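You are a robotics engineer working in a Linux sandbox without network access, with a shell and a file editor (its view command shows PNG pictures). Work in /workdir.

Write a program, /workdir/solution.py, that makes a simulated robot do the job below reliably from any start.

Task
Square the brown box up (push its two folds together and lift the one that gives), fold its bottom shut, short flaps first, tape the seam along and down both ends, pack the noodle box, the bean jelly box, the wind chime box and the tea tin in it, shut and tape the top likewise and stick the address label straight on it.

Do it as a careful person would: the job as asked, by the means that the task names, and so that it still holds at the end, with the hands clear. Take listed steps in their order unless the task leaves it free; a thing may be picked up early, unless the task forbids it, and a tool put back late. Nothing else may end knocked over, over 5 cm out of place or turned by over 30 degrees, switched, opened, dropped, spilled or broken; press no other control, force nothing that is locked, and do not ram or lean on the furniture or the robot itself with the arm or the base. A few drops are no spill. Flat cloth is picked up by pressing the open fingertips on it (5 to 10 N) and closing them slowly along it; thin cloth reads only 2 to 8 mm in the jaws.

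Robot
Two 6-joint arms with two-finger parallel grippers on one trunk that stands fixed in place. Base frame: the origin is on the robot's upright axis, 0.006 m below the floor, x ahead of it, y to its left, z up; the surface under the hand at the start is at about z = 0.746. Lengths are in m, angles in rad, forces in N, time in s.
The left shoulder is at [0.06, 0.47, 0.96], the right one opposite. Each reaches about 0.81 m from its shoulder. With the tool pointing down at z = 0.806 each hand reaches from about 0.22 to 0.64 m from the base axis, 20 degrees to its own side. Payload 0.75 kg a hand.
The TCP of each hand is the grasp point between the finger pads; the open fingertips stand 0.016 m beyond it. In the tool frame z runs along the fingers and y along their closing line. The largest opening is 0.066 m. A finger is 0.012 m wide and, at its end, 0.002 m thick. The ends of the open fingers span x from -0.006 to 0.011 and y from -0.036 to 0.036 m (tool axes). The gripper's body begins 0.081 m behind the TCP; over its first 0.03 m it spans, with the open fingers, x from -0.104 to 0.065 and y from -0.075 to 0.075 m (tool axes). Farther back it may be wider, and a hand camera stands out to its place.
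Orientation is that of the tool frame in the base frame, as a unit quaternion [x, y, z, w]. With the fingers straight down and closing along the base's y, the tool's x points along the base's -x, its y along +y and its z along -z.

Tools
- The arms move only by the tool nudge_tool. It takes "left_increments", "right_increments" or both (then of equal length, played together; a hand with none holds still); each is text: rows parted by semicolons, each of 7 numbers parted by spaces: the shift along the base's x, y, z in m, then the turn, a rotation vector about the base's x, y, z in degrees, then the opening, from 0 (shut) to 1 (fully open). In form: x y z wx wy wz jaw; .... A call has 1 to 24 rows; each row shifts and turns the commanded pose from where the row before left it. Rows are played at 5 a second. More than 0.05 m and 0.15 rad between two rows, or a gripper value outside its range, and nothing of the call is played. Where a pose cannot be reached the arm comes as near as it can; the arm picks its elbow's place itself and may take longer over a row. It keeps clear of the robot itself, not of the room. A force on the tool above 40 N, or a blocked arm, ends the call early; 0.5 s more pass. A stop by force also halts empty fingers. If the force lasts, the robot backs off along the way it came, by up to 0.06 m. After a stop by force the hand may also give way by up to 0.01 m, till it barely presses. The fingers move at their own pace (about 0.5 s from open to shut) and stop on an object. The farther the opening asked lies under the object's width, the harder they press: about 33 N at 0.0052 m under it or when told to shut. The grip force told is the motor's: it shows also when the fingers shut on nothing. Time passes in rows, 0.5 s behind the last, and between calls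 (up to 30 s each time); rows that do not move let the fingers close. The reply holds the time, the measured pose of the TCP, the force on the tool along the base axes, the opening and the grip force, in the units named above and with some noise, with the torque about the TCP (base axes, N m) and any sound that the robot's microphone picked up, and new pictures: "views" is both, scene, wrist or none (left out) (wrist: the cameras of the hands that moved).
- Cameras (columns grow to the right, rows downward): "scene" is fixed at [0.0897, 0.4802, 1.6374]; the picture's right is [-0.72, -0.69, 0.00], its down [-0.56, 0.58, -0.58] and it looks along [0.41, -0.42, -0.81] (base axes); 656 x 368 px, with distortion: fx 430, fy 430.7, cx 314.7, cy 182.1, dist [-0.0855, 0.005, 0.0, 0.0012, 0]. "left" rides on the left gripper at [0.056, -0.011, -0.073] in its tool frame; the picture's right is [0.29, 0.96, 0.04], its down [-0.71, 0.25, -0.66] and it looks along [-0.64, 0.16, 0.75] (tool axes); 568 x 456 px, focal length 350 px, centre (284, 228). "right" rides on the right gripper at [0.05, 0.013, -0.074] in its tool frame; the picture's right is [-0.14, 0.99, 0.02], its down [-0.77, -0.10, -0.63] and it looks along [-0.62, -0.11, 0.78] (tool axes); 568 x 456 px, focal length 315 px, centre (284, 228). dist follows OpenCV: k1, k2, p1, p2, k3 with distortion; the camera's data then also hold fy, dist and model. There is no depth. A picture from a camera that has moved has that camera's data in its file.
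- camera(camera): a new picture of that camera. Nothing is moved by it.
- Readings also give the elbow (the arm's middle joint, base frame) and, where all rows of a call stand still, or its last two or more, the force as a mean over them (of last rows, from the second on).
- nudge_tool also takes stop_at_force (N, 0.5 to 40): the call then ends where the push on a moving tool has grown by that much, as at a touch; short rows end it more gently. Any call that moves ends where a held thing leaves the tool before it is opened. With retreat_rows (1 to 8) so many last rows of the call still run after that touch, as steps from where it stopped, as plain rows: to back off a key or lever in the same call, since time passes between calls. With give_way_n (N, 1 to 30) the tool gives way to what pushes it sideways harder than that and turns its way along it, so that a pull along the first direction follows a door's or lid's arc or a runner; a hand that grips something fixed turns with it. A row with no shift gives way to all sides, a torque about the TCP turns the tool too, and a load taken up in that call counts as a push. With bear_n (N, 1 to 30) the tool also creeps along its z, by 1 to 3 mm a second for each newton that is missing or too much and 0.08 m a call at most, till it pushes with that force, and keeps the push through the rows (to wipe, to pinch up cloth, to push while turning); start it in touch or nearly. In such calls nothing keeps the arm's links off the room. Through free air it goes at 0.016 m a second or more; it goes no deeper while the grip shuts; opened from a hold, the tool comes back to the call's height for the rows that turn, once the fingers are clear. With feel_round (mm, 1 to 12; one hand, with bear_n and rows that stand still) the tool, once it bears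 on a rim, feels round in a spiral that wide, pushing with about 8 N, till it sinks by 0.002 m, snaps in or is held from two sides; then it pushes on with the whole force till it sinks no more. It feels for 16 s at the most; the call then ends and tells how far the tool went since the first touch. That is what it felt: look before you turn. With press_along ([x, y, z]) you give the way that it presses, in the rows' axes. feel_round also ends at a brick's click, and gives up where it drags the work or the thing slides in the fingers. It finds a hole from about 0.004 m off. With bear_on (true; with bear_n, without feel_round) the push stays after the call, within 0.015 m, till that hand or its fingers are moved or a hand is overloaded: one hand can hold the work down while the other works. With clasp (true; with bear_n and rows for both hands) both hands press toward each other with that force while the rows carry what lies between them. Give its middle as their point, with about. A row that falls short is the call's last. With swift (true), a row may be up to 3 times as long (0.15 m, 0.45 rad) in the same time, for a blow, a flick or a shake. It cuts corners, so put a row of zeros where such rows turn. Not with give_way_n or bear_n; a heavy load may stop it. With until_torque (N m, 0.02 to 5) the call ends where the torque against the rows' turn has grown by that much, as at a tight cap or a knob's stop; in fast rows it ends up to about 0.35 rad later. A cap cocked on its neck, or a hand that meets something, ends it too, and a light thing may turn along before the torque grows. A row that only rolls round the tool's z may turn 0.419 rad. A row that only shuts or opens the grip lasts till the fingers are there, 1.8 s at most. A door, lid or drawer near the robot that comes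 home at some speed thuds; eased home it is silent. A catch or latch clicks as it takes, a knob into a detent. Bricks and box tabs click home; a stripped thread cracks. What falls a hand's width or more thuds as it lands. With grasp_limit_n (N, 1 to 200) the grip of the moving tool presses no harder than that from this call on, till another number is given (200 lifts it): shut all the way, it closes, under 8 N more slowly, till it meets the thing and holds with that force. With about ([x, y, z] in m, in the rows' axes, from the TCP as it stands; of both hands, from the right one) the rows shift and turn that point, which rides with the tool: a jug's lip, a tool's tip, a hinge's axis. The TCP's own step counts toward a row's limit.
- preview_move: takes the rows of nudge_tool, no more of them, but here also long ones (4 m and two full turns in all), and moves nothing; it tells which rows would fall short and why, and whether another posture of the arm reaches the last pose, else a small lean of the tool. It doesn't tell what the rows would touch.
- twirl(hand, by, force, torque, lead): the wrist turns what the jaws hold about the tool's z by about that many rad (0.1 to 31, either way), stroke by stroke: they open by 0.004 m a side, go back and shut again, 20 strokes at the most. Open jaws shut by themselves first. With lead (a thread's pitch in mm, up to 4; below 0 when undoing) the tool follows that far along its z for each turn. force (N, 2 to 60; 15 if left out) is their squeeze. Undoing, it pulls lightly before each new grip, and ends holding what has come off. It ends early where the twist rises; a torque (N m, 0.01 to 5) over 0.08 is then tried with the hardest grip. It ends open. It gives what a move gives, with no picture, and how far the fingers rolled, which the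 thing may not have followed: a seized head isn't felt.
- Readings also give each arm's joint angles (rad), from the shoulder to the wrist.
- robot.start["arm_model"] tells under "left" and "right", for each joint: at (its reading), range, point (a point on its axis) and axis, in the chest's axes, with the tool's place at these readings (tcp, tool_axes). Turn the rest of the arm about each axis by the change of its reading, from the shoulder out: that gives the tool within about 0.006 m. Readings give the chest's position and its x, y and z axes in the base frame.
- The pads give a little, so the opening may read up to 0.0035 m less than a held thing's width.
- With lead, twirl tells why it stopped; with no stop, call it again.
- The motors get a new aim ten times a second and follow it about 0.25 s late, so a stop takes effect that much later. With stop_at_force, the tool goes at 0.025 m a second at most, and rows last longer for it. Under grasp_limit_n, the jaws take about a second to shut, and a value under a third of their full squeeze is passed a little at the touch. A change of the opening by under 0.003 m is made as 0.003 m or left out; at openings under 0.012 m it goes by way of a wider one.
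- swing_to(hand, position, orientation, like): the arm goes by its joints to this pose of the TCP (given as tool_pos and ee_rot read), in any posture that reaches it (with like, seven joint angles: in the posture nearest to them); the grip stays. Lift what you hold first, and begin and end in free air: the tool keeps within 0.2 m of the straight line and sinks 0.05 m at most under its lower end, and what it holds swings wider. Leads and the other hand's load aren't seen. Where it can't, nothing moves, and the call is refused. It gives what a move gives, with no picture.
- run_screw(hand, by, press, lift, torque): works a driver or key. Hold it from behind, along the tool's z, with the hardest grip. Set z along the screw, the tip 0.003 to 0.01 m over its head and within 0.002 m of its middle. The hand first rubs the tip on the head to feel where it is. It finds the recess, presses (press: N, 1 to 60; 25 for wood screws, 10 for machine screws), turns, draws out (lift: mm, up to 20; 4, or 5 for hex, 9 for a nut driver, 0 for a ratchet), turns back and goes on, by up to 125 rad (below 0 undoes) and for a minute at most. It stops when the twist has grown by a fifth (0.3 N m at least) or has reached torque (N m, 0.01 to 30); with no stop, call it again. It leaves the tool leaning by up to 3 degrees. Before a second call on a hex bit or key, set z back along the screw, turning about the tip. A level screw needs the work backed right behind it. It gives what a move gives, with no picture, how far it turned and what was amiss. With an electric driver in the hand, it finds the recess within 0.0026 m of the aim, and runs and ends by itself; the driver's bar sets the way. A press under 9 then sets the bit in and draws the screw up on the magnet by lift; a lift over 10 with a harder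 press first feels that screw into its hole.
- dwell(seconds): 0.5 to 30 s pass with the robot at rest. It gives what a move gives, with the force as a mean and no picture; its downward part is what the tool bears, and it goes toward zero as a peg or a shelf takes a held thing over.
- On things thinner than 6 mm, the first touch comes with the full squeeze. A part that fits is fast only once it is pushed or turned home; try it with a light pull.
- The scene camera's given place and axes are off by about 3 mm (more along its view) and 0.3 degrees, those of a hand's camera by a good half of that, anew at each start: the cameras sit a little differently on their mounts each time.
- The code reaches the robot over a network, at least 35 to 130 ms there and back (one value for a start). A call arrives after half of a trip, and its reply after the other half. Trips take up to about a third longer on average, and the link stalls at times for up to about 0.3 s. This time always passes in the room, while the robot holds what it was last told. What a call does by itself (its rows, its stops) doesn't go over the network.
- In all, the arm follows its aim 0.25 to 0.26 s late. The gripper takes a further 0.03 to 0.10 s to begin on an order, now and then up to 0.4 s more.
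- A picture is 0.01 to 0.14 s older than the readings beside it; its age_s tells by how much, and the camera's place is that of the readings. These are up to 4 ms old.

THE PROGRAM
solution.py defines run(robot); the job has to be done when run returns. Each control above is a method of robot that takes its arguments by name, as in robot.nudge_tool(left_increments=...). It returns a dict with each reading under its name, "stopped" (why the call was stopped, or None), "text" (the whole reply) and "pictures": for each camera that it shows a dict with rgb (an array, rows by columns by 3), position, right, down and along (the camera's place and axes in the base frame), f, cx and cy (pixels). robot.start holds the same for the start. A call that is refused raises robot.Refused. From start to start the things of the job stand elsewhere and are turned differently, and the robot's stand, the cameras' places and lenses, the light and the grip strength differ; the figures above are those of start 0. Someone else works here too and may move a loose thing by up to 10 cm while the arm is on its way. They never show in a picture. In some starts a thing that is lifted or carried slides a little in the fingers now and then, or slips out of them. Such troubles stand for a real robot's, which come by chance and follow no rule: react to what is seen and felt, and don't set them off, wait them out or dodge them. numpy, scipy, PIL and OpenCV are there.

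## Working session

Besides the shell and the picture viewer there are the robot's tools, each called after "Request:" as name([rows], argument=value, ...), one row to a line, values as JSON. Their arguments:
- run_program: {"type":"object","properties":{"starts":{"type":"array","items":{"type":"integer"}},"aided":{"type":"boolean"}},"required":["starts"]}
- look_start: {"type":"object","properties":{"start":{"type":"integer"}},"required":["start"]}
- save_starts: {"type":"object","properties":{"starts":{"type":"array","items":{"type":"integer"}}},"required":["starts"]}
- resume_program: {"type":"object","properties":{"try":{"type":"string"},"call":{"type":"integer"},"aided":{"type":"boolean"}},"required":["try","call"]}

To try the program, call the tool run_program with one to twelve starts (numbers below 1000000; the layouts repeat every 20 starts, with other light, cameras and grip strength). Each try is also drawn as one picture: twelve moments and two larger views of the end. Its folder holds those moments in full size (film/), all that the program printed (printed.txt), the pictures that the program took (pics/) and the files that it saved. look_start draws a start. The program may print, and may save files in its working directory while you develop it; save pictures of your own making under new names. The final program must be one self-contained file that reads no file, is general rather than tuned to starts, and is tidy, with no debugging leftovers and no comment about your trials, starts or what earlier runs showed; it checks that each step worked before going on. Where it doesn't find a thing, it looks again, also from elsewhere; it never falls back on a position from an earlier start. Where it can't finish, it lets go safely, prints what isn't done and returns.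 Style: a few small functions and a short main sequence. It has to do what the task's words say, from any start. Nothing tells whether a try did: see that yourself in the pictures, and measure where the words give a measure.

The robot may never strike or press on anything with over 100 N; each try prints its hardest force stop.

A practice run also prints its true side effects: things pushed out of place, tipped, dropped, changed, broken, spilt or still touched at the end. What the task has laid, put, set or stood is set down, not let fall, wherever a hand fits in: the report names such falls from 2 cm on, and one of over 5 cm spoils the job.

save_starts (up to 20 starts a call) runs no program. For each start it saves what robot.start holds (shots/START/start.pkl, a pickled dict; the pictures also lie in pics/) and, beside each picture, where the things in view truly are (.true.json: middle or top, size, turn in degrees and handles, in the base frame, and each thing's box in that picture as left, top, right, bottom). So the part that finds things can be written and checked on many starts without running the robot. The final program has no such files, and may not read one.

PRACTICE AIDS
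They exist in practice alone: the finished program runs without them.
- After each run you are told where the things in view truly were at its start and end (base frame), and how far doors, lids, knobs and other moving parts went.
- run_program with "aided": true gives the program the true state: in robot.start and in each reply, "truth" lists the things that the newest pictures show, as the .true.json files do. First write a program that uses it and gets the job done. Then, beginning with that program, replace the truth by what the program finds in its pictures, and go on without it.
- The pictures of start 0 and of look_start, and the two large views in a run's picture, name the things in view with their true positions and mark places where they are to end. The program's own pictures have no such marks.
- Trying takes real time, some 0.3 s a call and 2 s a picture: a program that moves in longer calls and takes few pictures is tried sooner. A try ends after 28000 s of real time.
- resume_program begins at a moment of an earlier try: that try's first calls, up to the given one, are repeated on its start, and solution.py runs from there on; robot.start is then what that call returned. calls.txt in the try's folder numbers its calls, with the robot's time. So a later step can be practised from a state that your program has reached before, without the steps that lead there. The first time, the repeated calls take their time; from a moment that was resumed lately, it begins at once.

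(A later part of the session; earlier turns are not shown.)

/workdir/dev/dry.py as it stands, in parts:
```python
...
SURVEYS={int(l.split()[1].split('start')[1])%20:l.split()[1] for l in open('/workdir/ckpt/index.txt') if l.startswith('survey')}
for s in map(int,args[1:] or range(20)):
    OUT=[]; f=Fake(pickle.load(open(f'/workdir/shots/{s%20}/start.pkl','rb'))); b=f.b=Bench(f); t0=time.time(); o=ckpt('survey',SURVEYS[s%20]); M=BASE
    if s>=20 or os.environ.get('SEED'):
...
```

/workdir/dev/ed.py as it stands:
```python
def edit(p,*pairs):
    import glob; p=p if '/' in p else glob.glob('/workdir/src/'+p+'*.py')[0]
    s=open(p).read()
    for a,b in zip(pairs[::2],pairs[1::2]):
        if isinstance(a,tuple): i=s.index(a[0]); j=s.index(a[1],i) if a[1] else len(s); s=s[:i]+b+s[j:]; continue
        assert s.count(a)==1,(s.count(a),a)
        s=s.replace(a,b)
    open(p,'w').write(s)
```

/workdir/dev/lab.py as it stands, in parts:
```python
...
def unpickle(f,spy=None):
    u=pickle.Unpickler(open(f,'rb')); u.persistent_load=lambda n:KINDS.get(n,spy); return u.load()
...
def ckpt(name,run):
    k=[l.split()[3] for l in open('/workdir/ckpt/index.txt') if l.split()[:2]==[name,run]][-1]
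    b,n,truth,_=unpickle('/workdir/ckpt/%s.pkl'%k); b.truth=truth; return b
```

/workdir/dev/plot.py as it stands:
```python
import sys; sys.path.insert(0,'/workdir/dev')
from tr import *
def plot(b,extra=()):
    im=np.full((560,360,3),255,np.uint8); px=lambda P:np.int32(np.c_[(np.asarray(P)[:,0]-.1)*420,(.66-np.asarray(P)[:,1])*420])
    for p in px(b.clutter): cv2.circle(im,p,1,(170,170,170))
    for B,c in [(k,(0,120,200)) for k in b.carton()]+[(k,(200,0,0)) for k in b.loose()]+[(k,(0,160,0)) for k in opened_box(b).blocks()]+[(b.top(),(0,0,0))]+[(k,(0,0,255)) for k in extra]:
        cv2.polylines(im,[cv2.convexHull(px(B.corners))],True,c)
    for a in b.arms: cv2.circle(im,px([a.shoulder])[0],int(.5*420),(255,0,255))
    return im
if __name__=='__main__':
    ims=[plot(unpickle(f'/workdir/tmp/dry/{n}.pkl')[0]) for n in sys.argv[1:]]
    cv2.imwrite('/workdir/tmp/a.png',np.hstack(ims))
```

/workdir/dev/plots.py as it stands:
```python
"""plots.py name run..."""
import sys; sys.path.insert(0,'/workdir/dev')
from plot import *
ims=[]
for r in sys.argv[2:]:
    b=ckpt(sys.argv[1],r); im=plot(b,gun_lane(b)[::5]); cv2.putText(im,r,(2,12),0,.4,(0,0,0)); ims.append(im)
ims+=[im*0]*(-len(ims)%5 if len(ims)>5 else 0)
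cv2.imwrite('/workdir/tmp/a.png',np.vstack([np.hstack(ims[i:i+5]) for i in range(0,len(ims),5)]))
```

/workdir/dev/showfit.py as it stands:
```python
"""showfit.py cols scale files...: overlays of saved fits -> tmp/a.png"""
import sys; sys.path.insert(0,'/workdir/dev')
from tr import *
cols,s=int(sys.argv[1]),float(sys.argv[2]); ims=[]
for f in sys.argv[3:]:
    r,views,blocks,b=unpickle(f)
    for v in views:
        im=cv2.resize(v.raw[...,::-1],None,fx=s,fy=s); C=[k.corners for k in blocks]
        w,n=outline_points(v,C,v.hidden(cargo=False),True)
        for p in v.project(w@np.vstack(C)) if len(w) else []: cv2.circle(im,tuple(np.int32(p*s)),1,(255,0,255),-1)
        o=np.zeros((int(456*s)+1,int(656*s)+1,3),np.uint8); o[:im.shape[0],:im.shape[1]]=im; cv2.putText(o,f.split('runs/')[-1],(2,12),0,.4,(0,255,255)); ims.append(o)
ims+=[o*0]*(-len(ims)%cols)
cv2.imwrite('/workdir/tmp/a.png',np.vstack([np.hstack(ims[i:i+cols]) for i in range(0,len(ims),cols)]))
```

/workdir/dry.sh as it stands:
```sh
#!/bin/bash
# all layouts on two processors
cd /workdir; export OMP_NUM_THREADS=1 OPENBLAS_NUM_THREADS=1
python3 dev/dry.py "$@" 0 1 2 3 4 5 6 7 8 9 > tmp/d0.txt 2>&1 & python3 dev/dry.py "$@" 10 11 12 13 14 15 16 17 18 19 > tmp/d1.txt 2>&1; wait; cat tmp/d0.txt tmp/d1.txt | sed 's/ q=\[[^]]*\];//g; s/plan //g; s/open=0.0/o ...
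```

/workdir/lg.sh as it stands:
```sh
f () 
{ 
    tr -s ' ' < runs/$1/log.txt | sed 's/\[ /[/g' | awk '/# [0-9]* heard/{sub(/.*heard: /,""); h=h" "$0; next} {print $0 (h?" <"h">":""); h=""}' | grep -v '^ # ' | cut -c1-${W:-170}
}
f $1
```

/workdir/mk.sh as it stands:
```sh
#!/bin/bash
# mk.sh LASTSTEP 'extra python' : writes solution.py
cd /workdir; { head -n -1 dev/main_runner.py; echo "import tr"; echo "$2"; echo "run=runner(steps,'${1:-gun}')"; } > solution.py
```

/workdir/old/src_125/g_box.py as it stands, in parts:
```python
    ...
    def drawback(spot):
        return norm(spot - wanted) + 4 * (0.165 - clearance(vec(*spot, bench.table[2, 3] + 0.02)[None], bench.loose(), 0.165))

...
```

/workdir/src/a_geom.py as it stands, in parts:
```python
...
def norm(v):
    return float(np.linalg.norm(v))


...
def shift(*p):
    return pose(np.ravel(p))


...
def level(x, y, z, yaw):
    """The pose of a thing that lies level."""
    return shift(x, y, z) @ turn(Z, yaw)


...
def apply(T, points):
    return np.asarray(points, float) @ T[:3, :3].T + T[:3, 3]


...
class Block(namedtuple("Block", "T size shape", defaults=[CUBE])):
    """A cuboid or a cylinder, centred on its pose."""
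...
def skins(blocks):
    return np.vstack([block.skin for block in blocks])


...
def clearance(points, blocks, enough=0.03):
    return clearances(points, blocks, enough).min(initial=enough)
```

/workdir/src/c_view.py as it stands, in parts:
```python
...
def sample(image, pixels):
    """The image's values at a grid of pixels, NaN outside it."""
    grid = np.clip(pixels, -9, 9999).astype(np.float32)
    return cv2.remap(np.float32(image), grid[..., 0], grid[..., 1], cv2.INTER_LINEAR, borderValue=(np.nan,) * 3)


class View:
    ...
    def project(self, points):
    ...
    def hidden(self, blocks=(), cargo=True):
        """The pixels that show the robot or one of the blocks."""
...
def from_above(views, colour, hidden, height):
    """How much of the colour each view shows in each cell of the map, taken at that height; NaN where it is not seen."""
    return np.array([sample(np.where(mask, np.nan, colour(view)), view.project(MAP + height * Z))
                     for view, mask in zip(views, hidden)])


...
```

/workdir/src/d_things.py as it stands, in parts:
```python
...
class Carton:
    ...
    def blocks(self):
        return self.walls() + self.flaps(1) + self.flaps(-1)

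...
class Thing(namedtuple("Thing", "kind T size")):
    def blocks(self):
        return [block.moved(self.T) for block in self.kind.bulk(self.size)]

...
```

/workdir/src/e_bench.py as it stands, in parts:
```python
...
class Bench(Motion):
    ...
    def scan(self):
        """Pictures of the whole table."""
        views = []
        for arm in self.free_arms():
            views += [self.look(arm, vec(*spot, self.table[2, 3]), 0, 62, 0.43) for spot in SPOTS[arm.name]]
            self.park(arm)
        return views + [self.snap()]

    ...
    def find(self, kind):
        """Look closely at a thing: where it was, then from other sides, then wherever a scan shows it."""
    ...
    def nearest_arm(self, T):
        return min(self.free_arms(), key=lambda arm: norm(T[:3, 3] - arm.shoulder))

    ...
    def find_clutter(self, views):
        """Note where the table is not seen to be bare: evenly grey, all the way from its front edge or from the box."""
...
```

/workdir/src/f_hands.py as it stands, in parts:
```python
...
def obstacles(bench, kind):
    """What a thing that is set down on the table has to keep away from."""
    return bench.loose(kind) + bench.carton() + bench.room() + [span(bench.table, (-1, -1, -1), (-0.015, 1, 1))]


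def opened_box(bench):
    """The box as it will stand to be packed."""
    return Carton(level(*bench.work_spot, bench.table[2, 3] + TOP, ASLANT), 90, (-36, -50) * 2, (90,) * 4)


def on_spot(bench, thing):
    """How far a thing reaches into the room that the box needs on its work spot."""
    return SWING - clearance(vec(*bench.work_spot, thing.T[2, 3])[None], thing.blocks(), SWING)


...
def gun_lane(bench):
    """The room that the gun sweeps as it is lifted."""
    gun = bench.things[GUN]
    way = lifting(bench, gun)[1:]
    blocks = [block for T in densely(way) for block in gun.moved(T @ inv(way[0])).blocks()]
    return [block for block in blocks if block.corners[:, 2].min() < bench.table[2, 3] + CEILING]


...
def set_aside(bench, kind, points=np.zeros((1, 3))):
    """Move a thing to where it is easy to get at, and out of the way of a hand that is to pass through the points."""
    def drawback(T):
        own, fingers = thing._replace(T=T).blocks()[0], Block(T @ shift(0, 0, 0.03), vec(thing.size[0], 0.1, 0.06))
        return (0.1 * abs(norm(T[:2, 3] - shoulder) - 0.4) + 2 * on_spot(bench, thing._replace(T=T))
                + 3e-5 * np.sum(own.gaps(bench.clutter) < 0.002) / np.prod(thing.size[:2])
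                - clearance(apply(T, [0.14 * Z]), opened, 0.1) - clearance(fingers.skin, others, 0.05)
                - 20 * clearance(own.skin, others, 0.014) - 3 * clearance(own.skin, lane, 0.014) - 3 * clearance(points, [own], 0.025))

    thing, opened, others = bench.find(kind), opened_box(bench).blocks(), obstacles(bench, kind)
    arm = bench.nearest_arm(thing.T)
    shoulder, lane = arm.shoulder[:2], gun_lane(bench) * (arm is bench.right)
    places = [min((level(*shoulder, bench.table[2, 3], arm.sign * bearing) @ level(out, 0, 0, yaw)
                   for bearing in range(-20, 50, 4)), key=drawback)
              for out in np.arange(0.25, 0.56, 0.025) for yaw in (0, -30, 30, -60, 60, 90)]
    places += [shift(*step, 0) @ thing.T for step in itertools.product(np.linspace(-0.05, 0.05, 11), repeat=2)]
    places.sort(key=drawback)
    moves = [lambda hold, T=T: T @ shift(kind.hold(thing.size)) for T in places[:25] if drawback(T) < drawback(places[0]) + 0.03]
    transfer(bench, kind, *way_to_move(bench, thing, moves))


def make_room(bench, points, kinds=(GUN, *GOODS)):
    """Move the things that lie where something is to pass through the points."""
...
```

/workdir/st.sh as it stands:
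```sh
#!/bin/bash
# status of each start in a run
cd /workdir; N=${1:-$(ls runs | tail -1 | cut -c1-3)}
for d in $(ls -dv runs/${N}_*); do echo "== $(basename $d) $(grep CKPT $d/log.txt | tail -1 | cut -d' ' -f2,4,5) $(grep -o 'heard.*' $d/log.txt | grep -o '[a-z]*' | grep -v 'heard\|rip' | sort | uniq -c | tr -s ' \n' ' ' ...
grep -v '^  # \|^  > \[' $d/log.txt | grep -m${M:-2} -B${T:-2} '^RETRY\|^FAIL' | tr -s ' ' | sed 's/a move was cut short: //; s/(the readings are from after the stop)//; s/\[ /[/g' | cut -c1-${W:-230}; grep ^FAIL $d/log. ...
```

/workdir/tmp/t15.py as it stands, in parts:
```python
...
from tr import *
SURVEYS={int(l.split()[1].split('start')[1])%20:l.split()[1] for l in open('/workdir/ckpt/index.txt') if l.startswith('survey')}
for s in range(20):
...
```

```bash
cd /workdir; T=3 M=2 ./st.sh
```

```text
== 163_start22 gun 677 t=1334  2 snap  !1
== 163_start25 pushed 443 t=690  !0
 locate noodle [5 -4 -6] 0.69 near
 plan left 0.17 open=0.0634 spin=0 pitc=0 roll=0 alon=0 
 close noodle [-10 -14 -1] z1 [49] change [-15.1 -10.5]
RETRY 274 Missed('the noodle box has moved') square_up:151><genexpr>:151>overbend:132>prepare:243>make_room:219>again:82>set_aside:210>transfer:121>take:48
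--
 locate noodle [5 -3 -6] 0.70 near
 plan left 0.19 open=0.0634 spin=0 pitc=0 roll=0 alon=0 
 close noodle [-10 -14 -1] z1 [44] change [-14.9 -11.1]
RETRY 400 Missed('the noodle box has moved') square_up:151><genexpr>:151>overbend:132>prepare:243>make_room:219>again:82>set_aside:210>transfer:121>take:48
FAIL Missed('the noodle box has moved') persist:42>square_up:151><genexpr>:151>overbend:132>prepare:
== 163_start26 gun 741 t=1412  4 snap  !3
 plan left 0.15 open=0 back=12 
 plan right 0.05 open=0 back=0 
 ! 146 stopped in row 12 (right hand): the force on the tool passed its limit at 40 N ; the comma
RETRY 146 Blocked('stopped in row 12 (right hand): the force on the tool passed its limi square_up:151><genexpr>:151>overbend:140>advance:238>move:340>play:328>call:299
== 163_start27 gun 657 t=1281  2 snap  !0
== 163_start36 gun 648 t=1248  2 snap  !0
```

```bash
cd /workdir && W=150 ./lg.sh 163_start25 | sed -n '/CKPT survey/,/RETRY/p' | head -34; python3 dev/plots.py survey 163_start25 159_start25; cp tmp/a.png tmp/b.png; python3 dev/showfit.py 2 0.8 $(ls runs/163_start25/fit_*noodle.pkl | sed -n '1p;3p'); python3 - <<'E'
import cv2,numpy as np
a,b=cv2.imread('/workdir/tmp/a.png'),cv2.imread('/workdir/tmp/b.png'); b=cv2.resize(b,None,fx=len(a)/len(b),fy=len(a)/len(b)); cv2.imwrite('/workdir/tmp/a.png',np.hstack([a,b[:len(a)]]))
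E
```

```text
CKPT survey 163_start25 106 t=154
 bring bean jell [0.36 0.15]
 locate jelly [-1 -1 0] 0.92 near
 plan left 0.04 open=0.0567 spin=0 pitc=0 roll=0 alon=0 
 close jelly [-1 -1 0] z1 [90] change [-0.2 0.2]
 to [0.33 0.45]
CKPT lay 163_start25 128 t=204
 aside noodle bo [0.46 0.28]
 locate noodle [-2 1 0] 0.94 near
 plan left 0.21 open=0.0559 spin=0 pitc=-20 roll=-12 alon=0 
 close noodle [-3 0 0] z1 [90] change [-1.2 -0.8]
 to [0.43 0.31]
 locate tape [1 0 1] 0.66 near
 slide gun
 plan right 0.03 open=0.04 spin=180 pitc=0 roll=0 alon=0 
 close tape [-2 -1 1] z1 [62] change [-2.8 -1. ]
 by [-0.121 -0.07 ]
 plan left 1.43 open=0 alon=-0.015 firs=8 back=30 (card 26@2 strain 0.02@23/24 d=0.325 q=[0.6 0.3 2.2 -1.2 -0.4 0.1]; gap 1@21)
 plan right 0.05 open=0.04 alon=0 firs=8 back=0 
 > gives 0.0114
 box [92] moved [-8. 2.] -3 c=30 [0 0 0 0] err [0. -0. 1.] 0.4 c=30 b[-0 0 0 1] t[-0 0 0 1]
CKPT pushed 163_start25 197 t=349
 aside noodle bo [0.43 0.31]
 locate noodle [5 -3 -5] 0.58 near
 locate noodle [5 -4 -6] 0.69 near
 plan left 0.17 open=0.0635 spin=0 pitc=0 roll=0 alon=0 
 close noodle [-11 -15 -1] z1 [45] change [-16.1 -10.8]
 aside noodle bo [0.43 0.31]
 locate noodle [4 -3 -5] 0.58 near
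 locate noodle [5 -3 -5] 0.69 near
 plan left 0.19 open=0.0636 spin=0 pitc=0 roll=0 alon=0 
 close noodle [-11 -15 -1] z1 [47] change [-15.2 -11.2]
 aside noodle bo [0.43 0.31]
 locate noodle [4 -3 -5] 0.60 near
```

View /workdir/tmp/a.png

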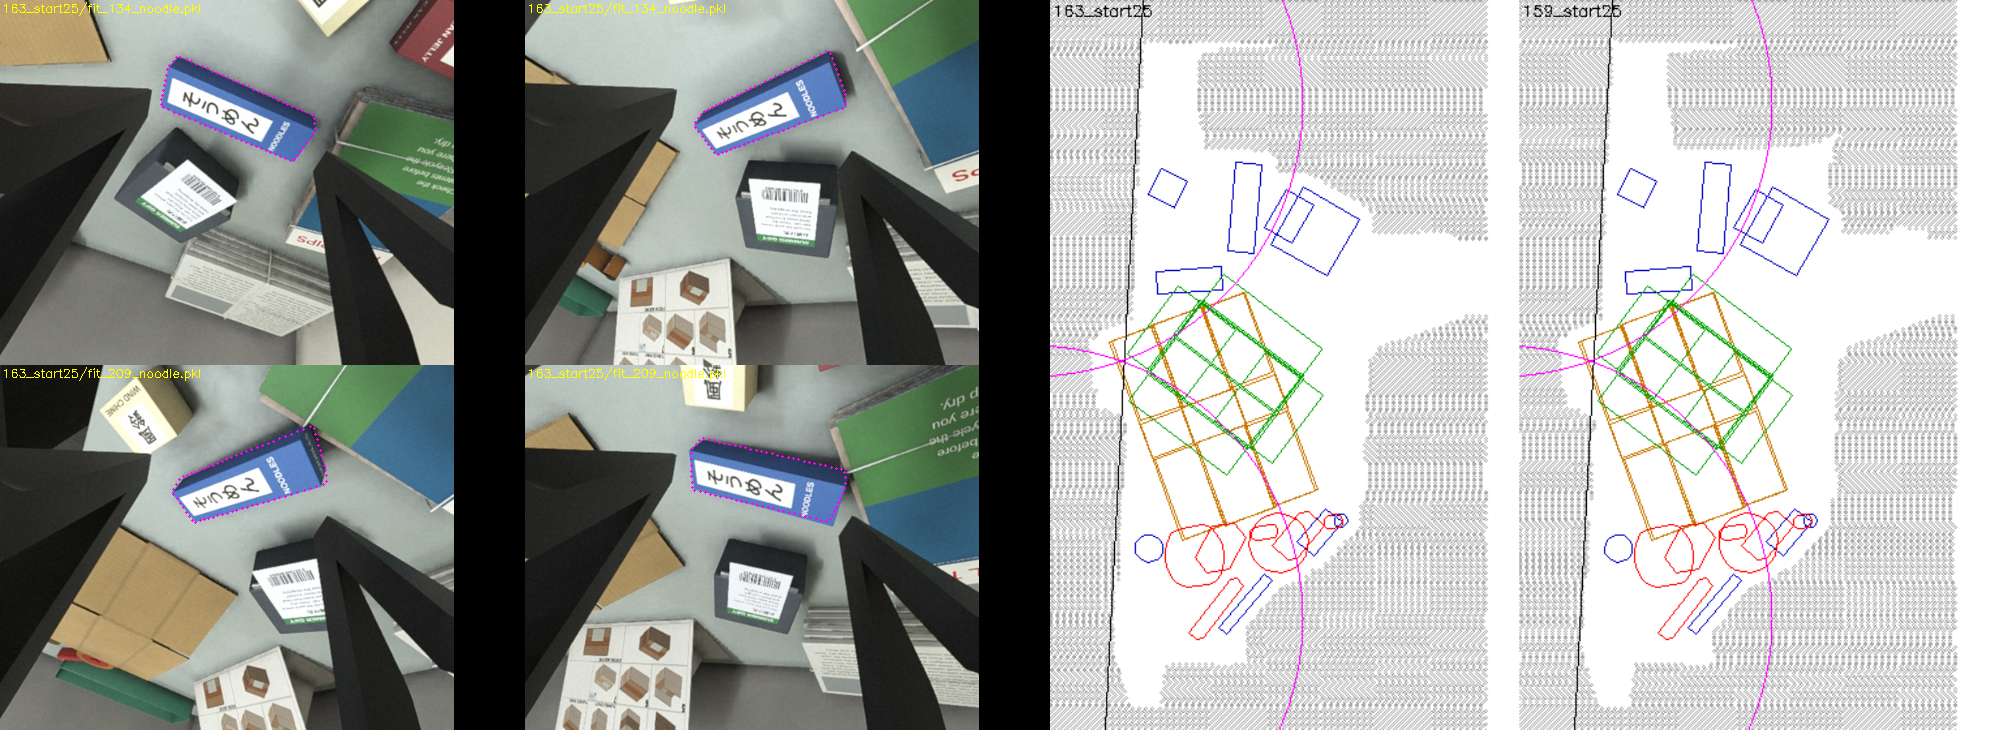

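```bash
cd /workdir/dev && cat > /tmp/e.py <<'E'
from ed import edit
edit('e',"        surely_table.append(Block(self.box.T, vec(0.3, 0, 0.35)))\n",
"        surely_table += [Block(self.things[kind].T, (kind.size + 0.06) * (1, 1, 0)) for kind in GOODS]\n        surely_table.append(Block(self.box.T, vec(0.3, 0, 0.35)))\n")
E
PYTHONPATH=. python3 /tmp/e.py; cd ..; cat > dev/t_clutter2.py <<'E'
import sys; sys.path.insert(0,'/workdir/dev')
from plot import *
ims=[]
for r in sys.argv[1:]:
    b=ckpt('survey',r); views=unpickle(f'/workdir/runs/{r}/scan.pkl')[0]; old=b.clutter; b.find_clutter(views)
    top=np.stack([np.nanmedian(from_above(views,lambda v:v.rgb[...,c],[v.hidden() for v in views],b.table[2,3]),0) for c in(2,1,0)],-1)
    im=cv2.resize(np.uint8(np.nan_to_num(top)),None,fx=2,fy=2)
    for C,col in((old,(0,0,255)),(b.clutter,(0,255,255))):
        m=np.zeros(im.shape[:2],np.uint8); ij=np.int32((C[:,:2]-(.1,-.75))/MAP_CELL*2+.5); m[ij[:,1],ij[:,0]]=1; m=cv2.morphologyEx(m,cv2.MORPH_CLOSE,np.ones((7,7)))
        cv2.drawContours(im,cv2.findContours(m,cv2.RETR_LIST,1)[0],-1,col)
    im=im[::-1][50:-50,50:330].copy(); cv2.putText(im,r,(2,300),0,.4,(255,255,255)); ims.append(im)
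ims+=[im*0]*(-len(ims)%6)
cv2.imwrite('/workdir/tmp/a.png',np.vstack([np.hstack(ims[i:i+6]) for i in range(0,len(ims),6)]))
E
python3 -W ignore dev/t_clutter2.py 163_start25 163_start22 163_start26 163_start27 163_start36 159_start24 159_start34 159_start38 153_start17 153_start19 149_start0 149_start3
```

```text
(no output)
```

View /workdir/tmp/a.png

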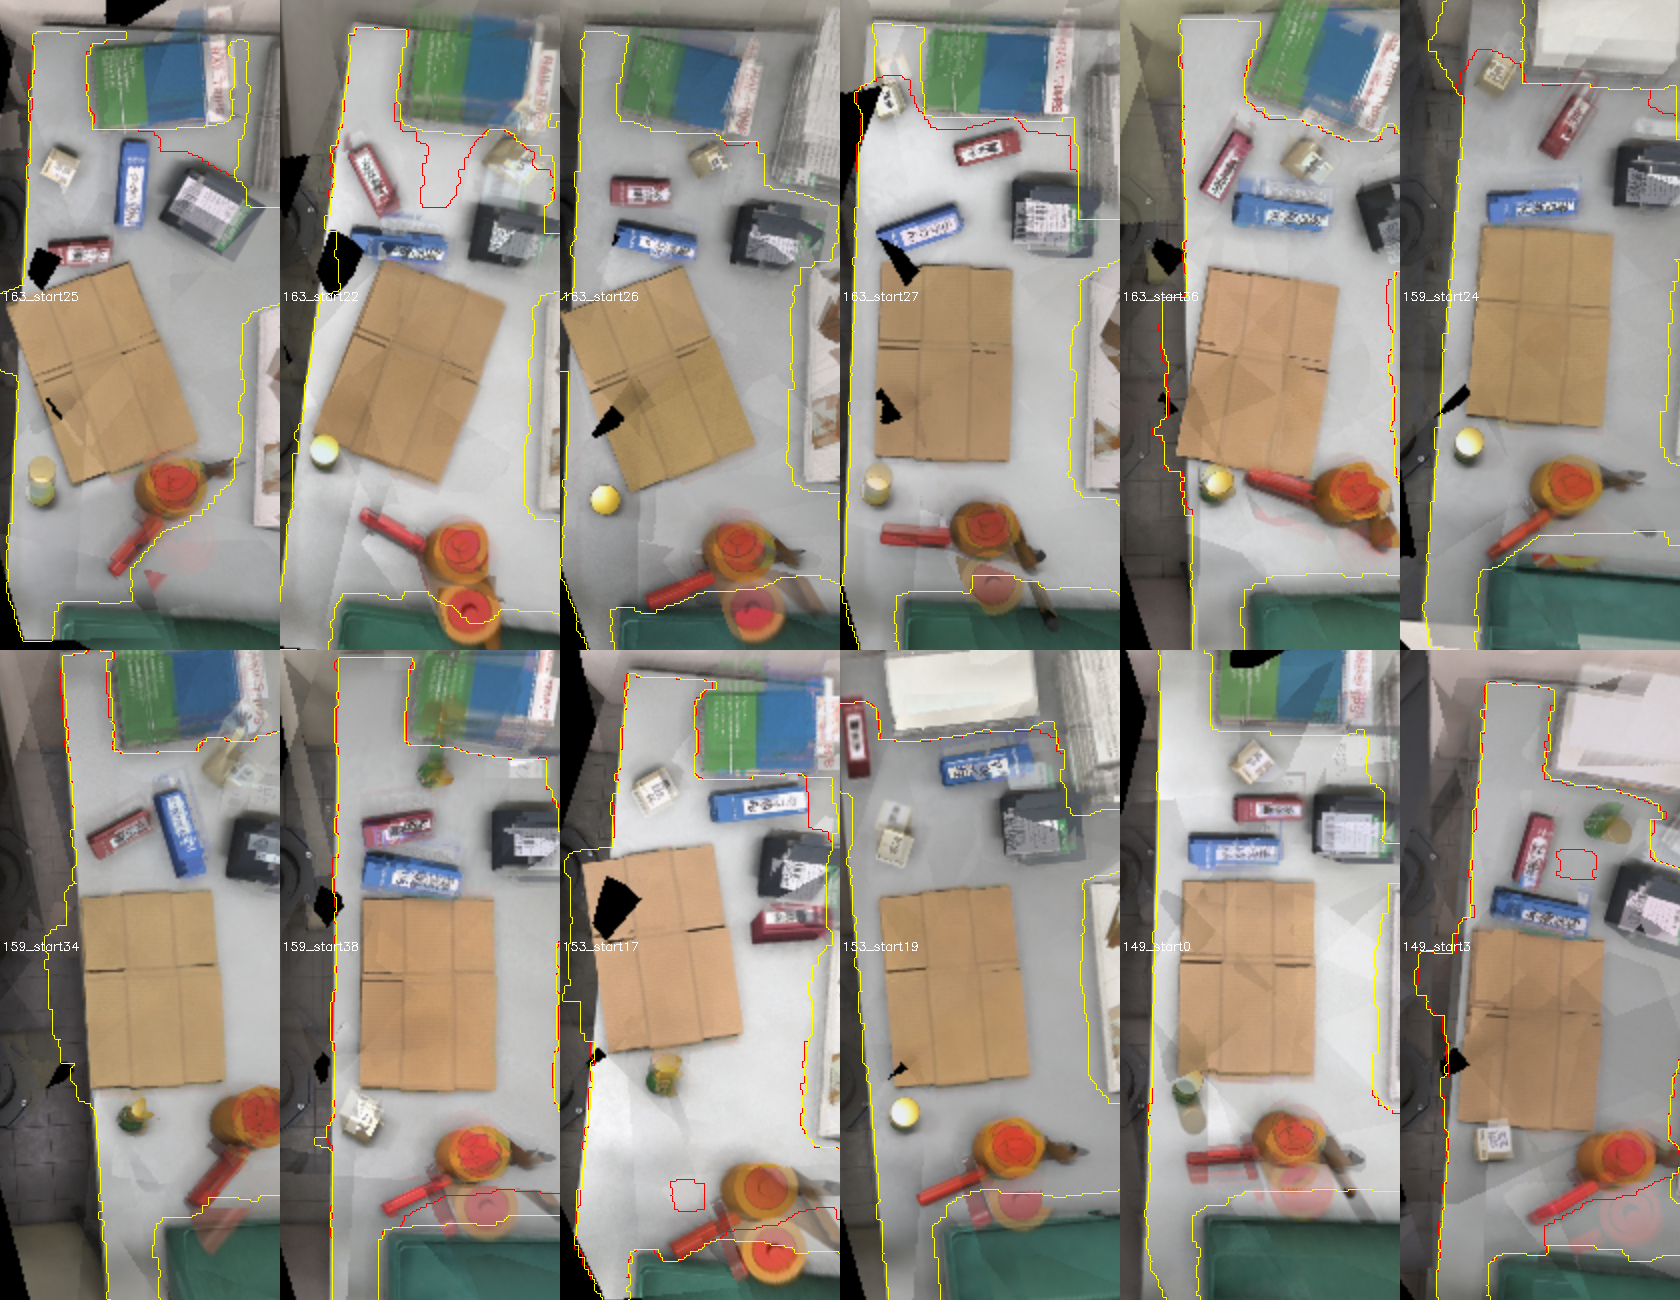

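```bash
cd /workdir/dev && cat > /tmp/e.py <<'E'
from ed import edit
edit('f', ("    def drawback(T):\n        own, fingers","    moves = [lambda hold, T=T"),
'''    def drawback(T):
        own, fingers = thing._replace(T=T).blocks()[0], Block(T @ shift(0, 0, 0.03), vec(thing.size[0], 0.1, 0.06))
        room = min(clearance(own.skin, others, 0.014), clearance(bench.clutter, [own._replace(size=own.size + Z)], 0.01) + 0.004)
        return (0.1 * abs(norm(T[:2, 3] - shoulder) - 0.4) + 2 * on_spot(bench, thing._replace(T=T)) - 20 * room
                - clearance(apply(T, [0.14 * Z]), opened, 0.1) - clearance(fingers.skin, others, 0.05)
                - 3 * clearance(lane, [own], 0.014) - 3 * clearance(points, [own], 0.025))

    def improved(T):
        for step in (0.016, 0.016, 0.008, 0.008, 0.004):
            T = min((T @ level(step * x, step * y, 0, 600 * step * yaw) for x, y, yaw in (0 * Z, X, -X, Y, -Y, Z, -Z)), key=drawback)
        return T

    thing, opened, others = bench.find(kind), opened_box(bench).blocks(), obstacles(bench, kind)
    arm = bench.nearest_arm(thing.T)
    shoulder, lane = arm.shoulder[:2], skins(gun_lane(bench))
    places = [min((level(*shoulder, bench.table[2, 3], arm.sign * bearing) @ level(out, 0, 0, yaw)
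                   for bearing in range(-20, 50, 4)), key=drawback)
              for out in np.arange(0.25, 0.53, 0.03) for yaw in (0, -30, 30, -60, 60, 90)]
    places = sorted(map(improved, sorted(places, key=drawback)[:20] + [thing.T]), key=drawback)
''',"for T in places[:25] if","for T in places if")
edit('/workdir/dev/dry.py',"o=ckpt('survey',SURVEYS[s%20]); M=BASE","o=ckpt('survey',SURVEYS[s%20]); M=BASE; o.find_clutter(unpickle(f'/workdir/runs/{SURVEYS[s%20]}/scan.pkl')[0])")
E
PYTHONPATH=. python3 /tmp/e.py; cd ..; ./mk.sh; time W=600 ./dry.sh lay:square -v 2>&1 | sed 's/|\(left\|right\) 0\.[0-6][^|]*//g' | cut -c1-300; sed -n '1,160p' src/g_box.py
```

```text
0 24 [square]|slide gun|by [-0.007 -0.023]|aside tea tin [ 0.33 -0.24]|to [ 0.31 -0.54]|aside noodle bo [0.42 0.25]|to [0.34 0.31]
1 24 [square]|slide gun|by [-0.067 -0.067]|aside tea tin [ 0.43 -0.26]|to [ 0.4  -0.48]|aside bean jell [0.43 0.22]|to [0.37 0.26]
2 21 [lay]|bring noodle bo [0.43 0.16]|to [0.5  0.34]|[square]|aside tea tin [ 0.29 -0.27]|to [ 0.35 -0.48]
3 32 [lay]|bring noodle bo [0.47 0.13]|to [0.45 0.44]|bring tea tin [0.59 0.3 ]|to [0.57 0.34]|[square]|aside bean jell [0.46 0.25]|to [0.5  0.26]
4 21 [square]|aside tea tin [ 0.33 -0.26]|to [ 0.34 -0.34]|aside noodle bo [0.46 0.24]|to [0.38 0.35]
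5 27 [lay]|bring bean jell [0.36 0.15]|to [0.34 0.45]|[square]|aside noodle bo [0.46 0.28]|to [0.47 0.34]|slide gun|by [-0.121 -0.07 ]
6 19 [lay]|bring noodle bo [0.39 0.17]|to [0.36 0.35]|[square]
7 17 [square]|aside tea tin [ 0.27 -0.34]|to [ 0.31 -0.51]
8 18 [square]|aside tea tin [ 0.51 -0.3 ]|to [ 0.37 -0.6 ]
9 26 [square]|slide gun|by [ 0.017 -0.01 ]|aside tea tin [ 0.46 -0.26]|to [ 0.44 -0.61]|aside noodle bo [0.44 0.24]|to [0.33 0.53]
10 17 [square]|aside tea tin [ 0.34 -0.33]|to [ 0.32 -0.59]
11 24 [square]|slide gun|by [ 0.057 -0.057]|aside tea tin [ 0.34 -0.25]|to [ 0.38 -0.48]|aside noodle bo [0.4  0.21]|to [0.49 0.25]
12 17 [square]|aside tea tin [ 0.29 -0.28]|to [ 0.35 -0.44]
13 23 [square]|slide gun|by [-0.017 -0.01 ]|aside tea tin [ 0.32 -0.29]|to [ 0.34 -0.52]|aside noodle bo [0.41 0.2 ]|to [0.56 0.41]
14 21 [lay]|bring wind chim [0.64 0.41]|to [0.43 0.4 ]|[square]|aside tea tin [ 0.46 -0.29]|to [ 0.46 -0.52]
15 23 [square]|slide gun|by [-0.012 -0.032]|aside tea tin [ 0.3  -0.21]|to [ 0.32 -0.33]|aside bean jell [0.36 0.28]|to [0.42 0.36]
16 19 [square]|aside tea tin [ 0.38 -0.33]|to [ 0.4  -0.62]
17 43 [lay]|bring bean jell [0.64 0.09]|left 0.88 o59 spin=0 pitc=45 roll=0 alon=-0.033  (card 11@1 s 0.86@1/5 gap 13@4)|to [0.42 0.29]|[square]|aside tea tin [ 0.4  -0.22]|to [ 0.39 -0.34]|aside bean jell [0.42 0.29]|to [0.4  0.49]|aside wind chim [0.38 0.37]|to [0.44 0.38]
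18 31 [square]|slide gun|by [-0.013 -0.048]|aside wind chim [ 0.36 -0.31]|to [ 0.35 -0.42]|aside noodle bo [0.45 0.2 ]|to [0.39 0.47]
19 16 [square]|aside tea tin [ 0.32 -0.29]|to [ 0.36 -0.63]
# ---------------------------------------------------------------- squaring, turning and folding the box

ASTRIDE = 0.046  # the opening of a hand that holds both long flaps down
KEPT = 0.55  # the share of a bend that a crease keeps


def left_fold(bench):
    """The frame on the table under the left fold of the lying box, with x toward the right fold."""
    x, y, _ = apply(bench.box.wall(3), (0, -HALF[0], 0))
    return level(x, y, bench.table[2, 3], yaw_of(bench.box.T))


def to_right_fold(corner):
    return 2 * vec(HALF[0] + HALF[1] * cos(corner), 0, HALF[1] * sin(corner))


def tube(ground, corner):
    """The box as it lies with its left fold on that frame."""
    x, y, _ = apply(ground, to_right_fold(corner) / 2)
    return lying_carton(x, y, ground[2, 3], yaw_of(ground), corner)


def find_tube(bench, ground, corner):
    bench.box = tube(ground, corner)
    return bench.find_box(corner=15).corner


def squaring_place(bench):
    """Make room for bending the box square, and tell where its left fold is to lie for that."""
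    places = [level(bench.work_spot[0], y, bench.table[2, 3], ACROSS) for y in np.linspace(0.1, 0, 11)]
    place = max(places, key=lambda T: clearance(span(T, (-0.16, -0.06, 0), (0.36, 0.06, 0.03)).skin, bench.loose(TIN), 0.01))
    make_room(bench, skins(tube(place, 28).blocks()))
    return place


def is_awkward(bench):
    """Whether the flat box lies with a fold too far off, or too near to the label feeder."""
    ground = left_fold(bench)
    folds = ground[:3, 3], apply(ground, to_right_fold(2))
    return (max(norm((fold - arm.shoulder)[:2]) for fold, arm in zip(folds, bench.arms)) > 0.595
            or clearance(span(ground, (-0.11, -0.05, 0.04), (0, 0.05, 0.08)).skin, bench.things[LABEL].blocks()) < -0.012)


def draw_to(bench, place):
    """Draw the flat box along the table by its near flaps."""
    def on_card(arm, box, force, up, opening, bearing):
        x, y, _ = apply(box.T, (arm.sign * 0.165, 0, 0.105))
        T = grasp(level(x, y, place[2, 3] + 2 * CARD, yaw_of(box.T) - ACROSS + arm.sign * bearing), 5)
        return arm.pressing(T, -force * Z) if force else over(arm, T, up)

    way = under_way(bench, tube(place, 2), 0)
    make_room(bench, np.vstack([skins(box.blocks()) for box in way[1::2]]))
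    stages = [(way[0], 0, ABOVE), (way[0], 0, 0.02), *((box, 9, 0) for box in way), (way[-1], 0, 0.02), (way[-1], 0, ABOVE)]
    prepare(bench, dict.fromkeys(bench.arms, on_card), stages, opening=[0.03], bearing=(50, 25, 0))(stages, 0.05)
    find_tube(bench, place, 2)


def push_folds(bench, aim_up):
    """Push the right fold toward the left one, behind which the left hand stands, and lift it.

    The box gives only to a push right on the creases, so the hands first feel for the table. aim_up shifts the right hand's push.
    """
    def on_fold(arm, rise, force, out=0, up=0, *, opening, along, first_lean, back):
        leans, ups = ((first_lean, first_lean, 14, 30, 15), (aim_up, 0.006, *[0.012] * 3)) if arm is bench.right else \
            ((18, 18, 25, 35, 45), (-0.002, -0.002, 0, 0.008, 0.011))
        lean, higher = (np.interp(rise, (0, 4, 17, 35, 80), values) for values in (leans, ups))
        across = to_right_fold(flat + rise)
        point = across * (arm is bench.right) + (arm.sign * (out - 0.001), along, felt[arm] + higher + up)
        tool = tip_at(slid(rise) @ shift(point) @ turn(X, 0 if opening else back), (0, 0, 0),
                      (-arm.sign * sin(lean), 0, -cos(lean)), -arm.sign * Y)
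        return arm.pressing(tool @ shift(0.005, 0, 0), -force * arm.sign * slid(rise)[:3, :3] @ unit(across))

    def slid(rise):
        """The box is slid to its place as it opens."""
        return blend(ground, place, ramp(rise, 24, 80 - flat))

    def beside(up):
        return Each((0, 0, 0, up), (0, 0, 0.019, up - 0.008))

    def length():
        return apart(bench.left.at @ TIP, bench.right.at @ TIP)[0]

    place, felt = squaring_place(bench), dict.fromkeys(bench.arms, 0)
    ground, flat = left_fold(bench) @ shift(-0.009, 0, 0), max(bench.box.corner, 2)
    approach = [beside(ABOVE), beside(0.036)]
    squeeze = [Each((0, 0), (0, 0, 0.019)), Each((0, 0), (0, 1)), (0, 6), (4, 9), *[(4, 22)] * 5, (17, 11)]
    lift = [(rise, max(11 - rise / 8, 3)) for rise in np.linspace(24, 80 - flat, 9)]
    leave = [(80 - flat, 0, out, up) for out, up in ((0.02, 0.005), (0.04, 0.04), (0.04, ABOVE))]
    advance = prepare(bench, dict.fromkeys(bench.arms, on_fold), approach + squeeze + lift + leave, opening=[0.04, 0],
                      along=(0, -0.015, 0.015), first_lean=(8, 0), back=(0, 15, 30, 45))
    advance(approach)
    felt.update({arm: feel_table(bench, arm) - ground[2, 3] for arm in bench.arms})
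    advance(squeeze[:3], 0.03)
    first_length = length()
    advance(squeeze[3:], 0.03)
    print("gives", first_length - length())
    if not 0.0065 < first_length - length() < 0.025:
        advance([(17, 0, 0.02, 0.02), (17, 0, 0.02, ABOVE)], 0.04)
        return find_tube(bench, ground, flat)
    advance(lift, 0.05)
    bench.wait(8)
    advance(leave, 0.04)
    return find_tube(bench, slid(80), 40)


def overbend(bench):
    """Take the right fold between the fingertips and bring it well past square, since the card springs back."""
    def as_stop(arm, corner, out, force, away, opening, back):
        lean = min(corner, 102)
        slope, up = (np.interp(lean, (50, 85, 102), values) for values in ((58, 46, 27), (0.008, 0.016, 0.042)))
        wall = ground @ shift(0, 0, CARD) @ turn(Y, -lean)
        point = pose(apply(wall, (up, 0, CARD + 0.001)), ground[:3, :3]) @ turn(X, back)
        tool = tip_at(point, (-away, 0, 0), (cos(slope), 0, -sin(slope)), -Z) @ shift(0, 0, -out)
        return arm.pressing(raised(tool, away), -wall[:3, 2] * 4 * force * ramp(corner, first, 85))

    def on_fold(arm, corner, out, force, away, opening, back):
        slope = np.interp(corner, (40, 90, 170), (52, 45, 85))
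        upper_tip = to_right_fold(corner) + (-np.interp(corner, (45, 85), (0.04, inset)), 0, 2 * CARD)
        tool = tip_at(ground, upper_tip, (-cos(slope), 0, -sin(slope)), Z) @ shift(0, -width(corner, away) / 2, -out)
        push = -vec(np.interp(corner, (30, 80, 110, 125), (1, 6, 6, 2)), 0, np.interp(corner, (50, 85, 112, 128), (0, 6, 14, 9)))
        return arm.pressing(tool, ground[:3, :3] @ push * force)

    def width(corner, away):
        """Once the left hand is away, only the upper finger bears on the box."""
        return 0.06 if away > 0.1 else 2 * (inset * sin(max(corner, 90) / 2) + CARD * cos(max(corner, 90) / 2))

    ground, first, inset = left_fold(bench), bench.box.corner, 0.026
    approach = [(first, 0.06, 0, 0.1), (first, 0.02, 0, 0), (first, 0, 0, 0)]
    bend = [(corner, 0, 1, 0) for corner in np.linspace(first, 102, 7)[1:]] + [(114, 0, 1, 0.1)]
    press = [(corner, 0, 1, 0.15) for corner in (114, 122, 128, 134)]
    unbend = [(corner, 0, 0.2, 0.15) for corner in np.linspace(134, 87, 5)] + [(90, 0.05, 0, 0.15)]
    advance = prepare(bench, {bench.left: as_stop, bench.right: on_fold}, approach + bend + press + unbend, opening=[0], back=(0, 12, 24))
    bench.grip([bench.right], width(first, 0) + 0.012)
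    advance(approach, 0.05)
    for stage in bend:
        bench.right.opening = width(*stage[::3])
        with suppress(Missed):  # the fold may leave the fingertips
            advance([stage], 0.06)
    bench.grip([bench.right], width(*press[0][::3]))
    advance(press, 0.06)
    bench.wait(14)
    advance(unbend, 0.06)
    return find_tube(bench, ground, 85)


def square_up(bench):
    if bench.box.corner < 20 and is_awkward(bench):
        draw_to(bench, squaring_place(bench))
    if bench.box.corner < 20 and not any(push_folds(bench, aim_up) > 20 for aim_up in (-0.001, 0.001, -0.002, 0.002, 0, 0.003)):
        raise Trouble("the box does not open")
    if bench.box.corner < 83 and not any(overbend(bench) > 83 for _ in range(3)):
        raise Trouble("the box does not come square")


def on_work_spot(bench, yaw):
    return bench.box.at(level(*bench.work_spot, 0, yaw)).resting(bench.table[2, 3])


def under_way(bench, last, lift):
    """The box on its way to being like the given one."""
real	3m55.395s
user	7m40.339s
sys	0m0.554s
```

```bash
cd /workdir && cat > /tmp/t.py <<'E'
import sys; sys.path.insert(0,'/workdir/dev')
from plot import *
S={int(l.split()[1].split('start')[1])%20:l.split()[1] for l in open('/workdir/ckpt/index.txt') if l.startswith('survey')}
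ims=[]
for s,r in sorted(S.items()):
    b=ckpt('survey',r); views=unpickle(f'/workdir/runs/{r}/scan.pkl')[0]
    G=np.stack(np.meshgrid(np.arange(-.1,.5,.002),np.arange(-.45,-.9,-.002),[0]),-1)[:,:,0]; P=apply(b.table,G)
    im=np.uint8(np.nan_to_num(np.nanmedian([sample(np.where(v.hidden()[...,None],np.nan,v.rgb),v.project(P)) for v in views[4:7]],0)))[...,::-1].copy()
    cv2.line(im,(0,125),(300,125),(0,255,255)); cv2.putText(im,str(s),(2,12),0,.4,(255,255,255)); ims.append(im)
cv2.imwrite('/workdir/tmp/a.png',np.vstack([np.hstack(ims[i:i+5]) for i in range(0,len(ims),5)]))
E
python3 -W ignore /tmp/t.py
```

```text
(no output)
```

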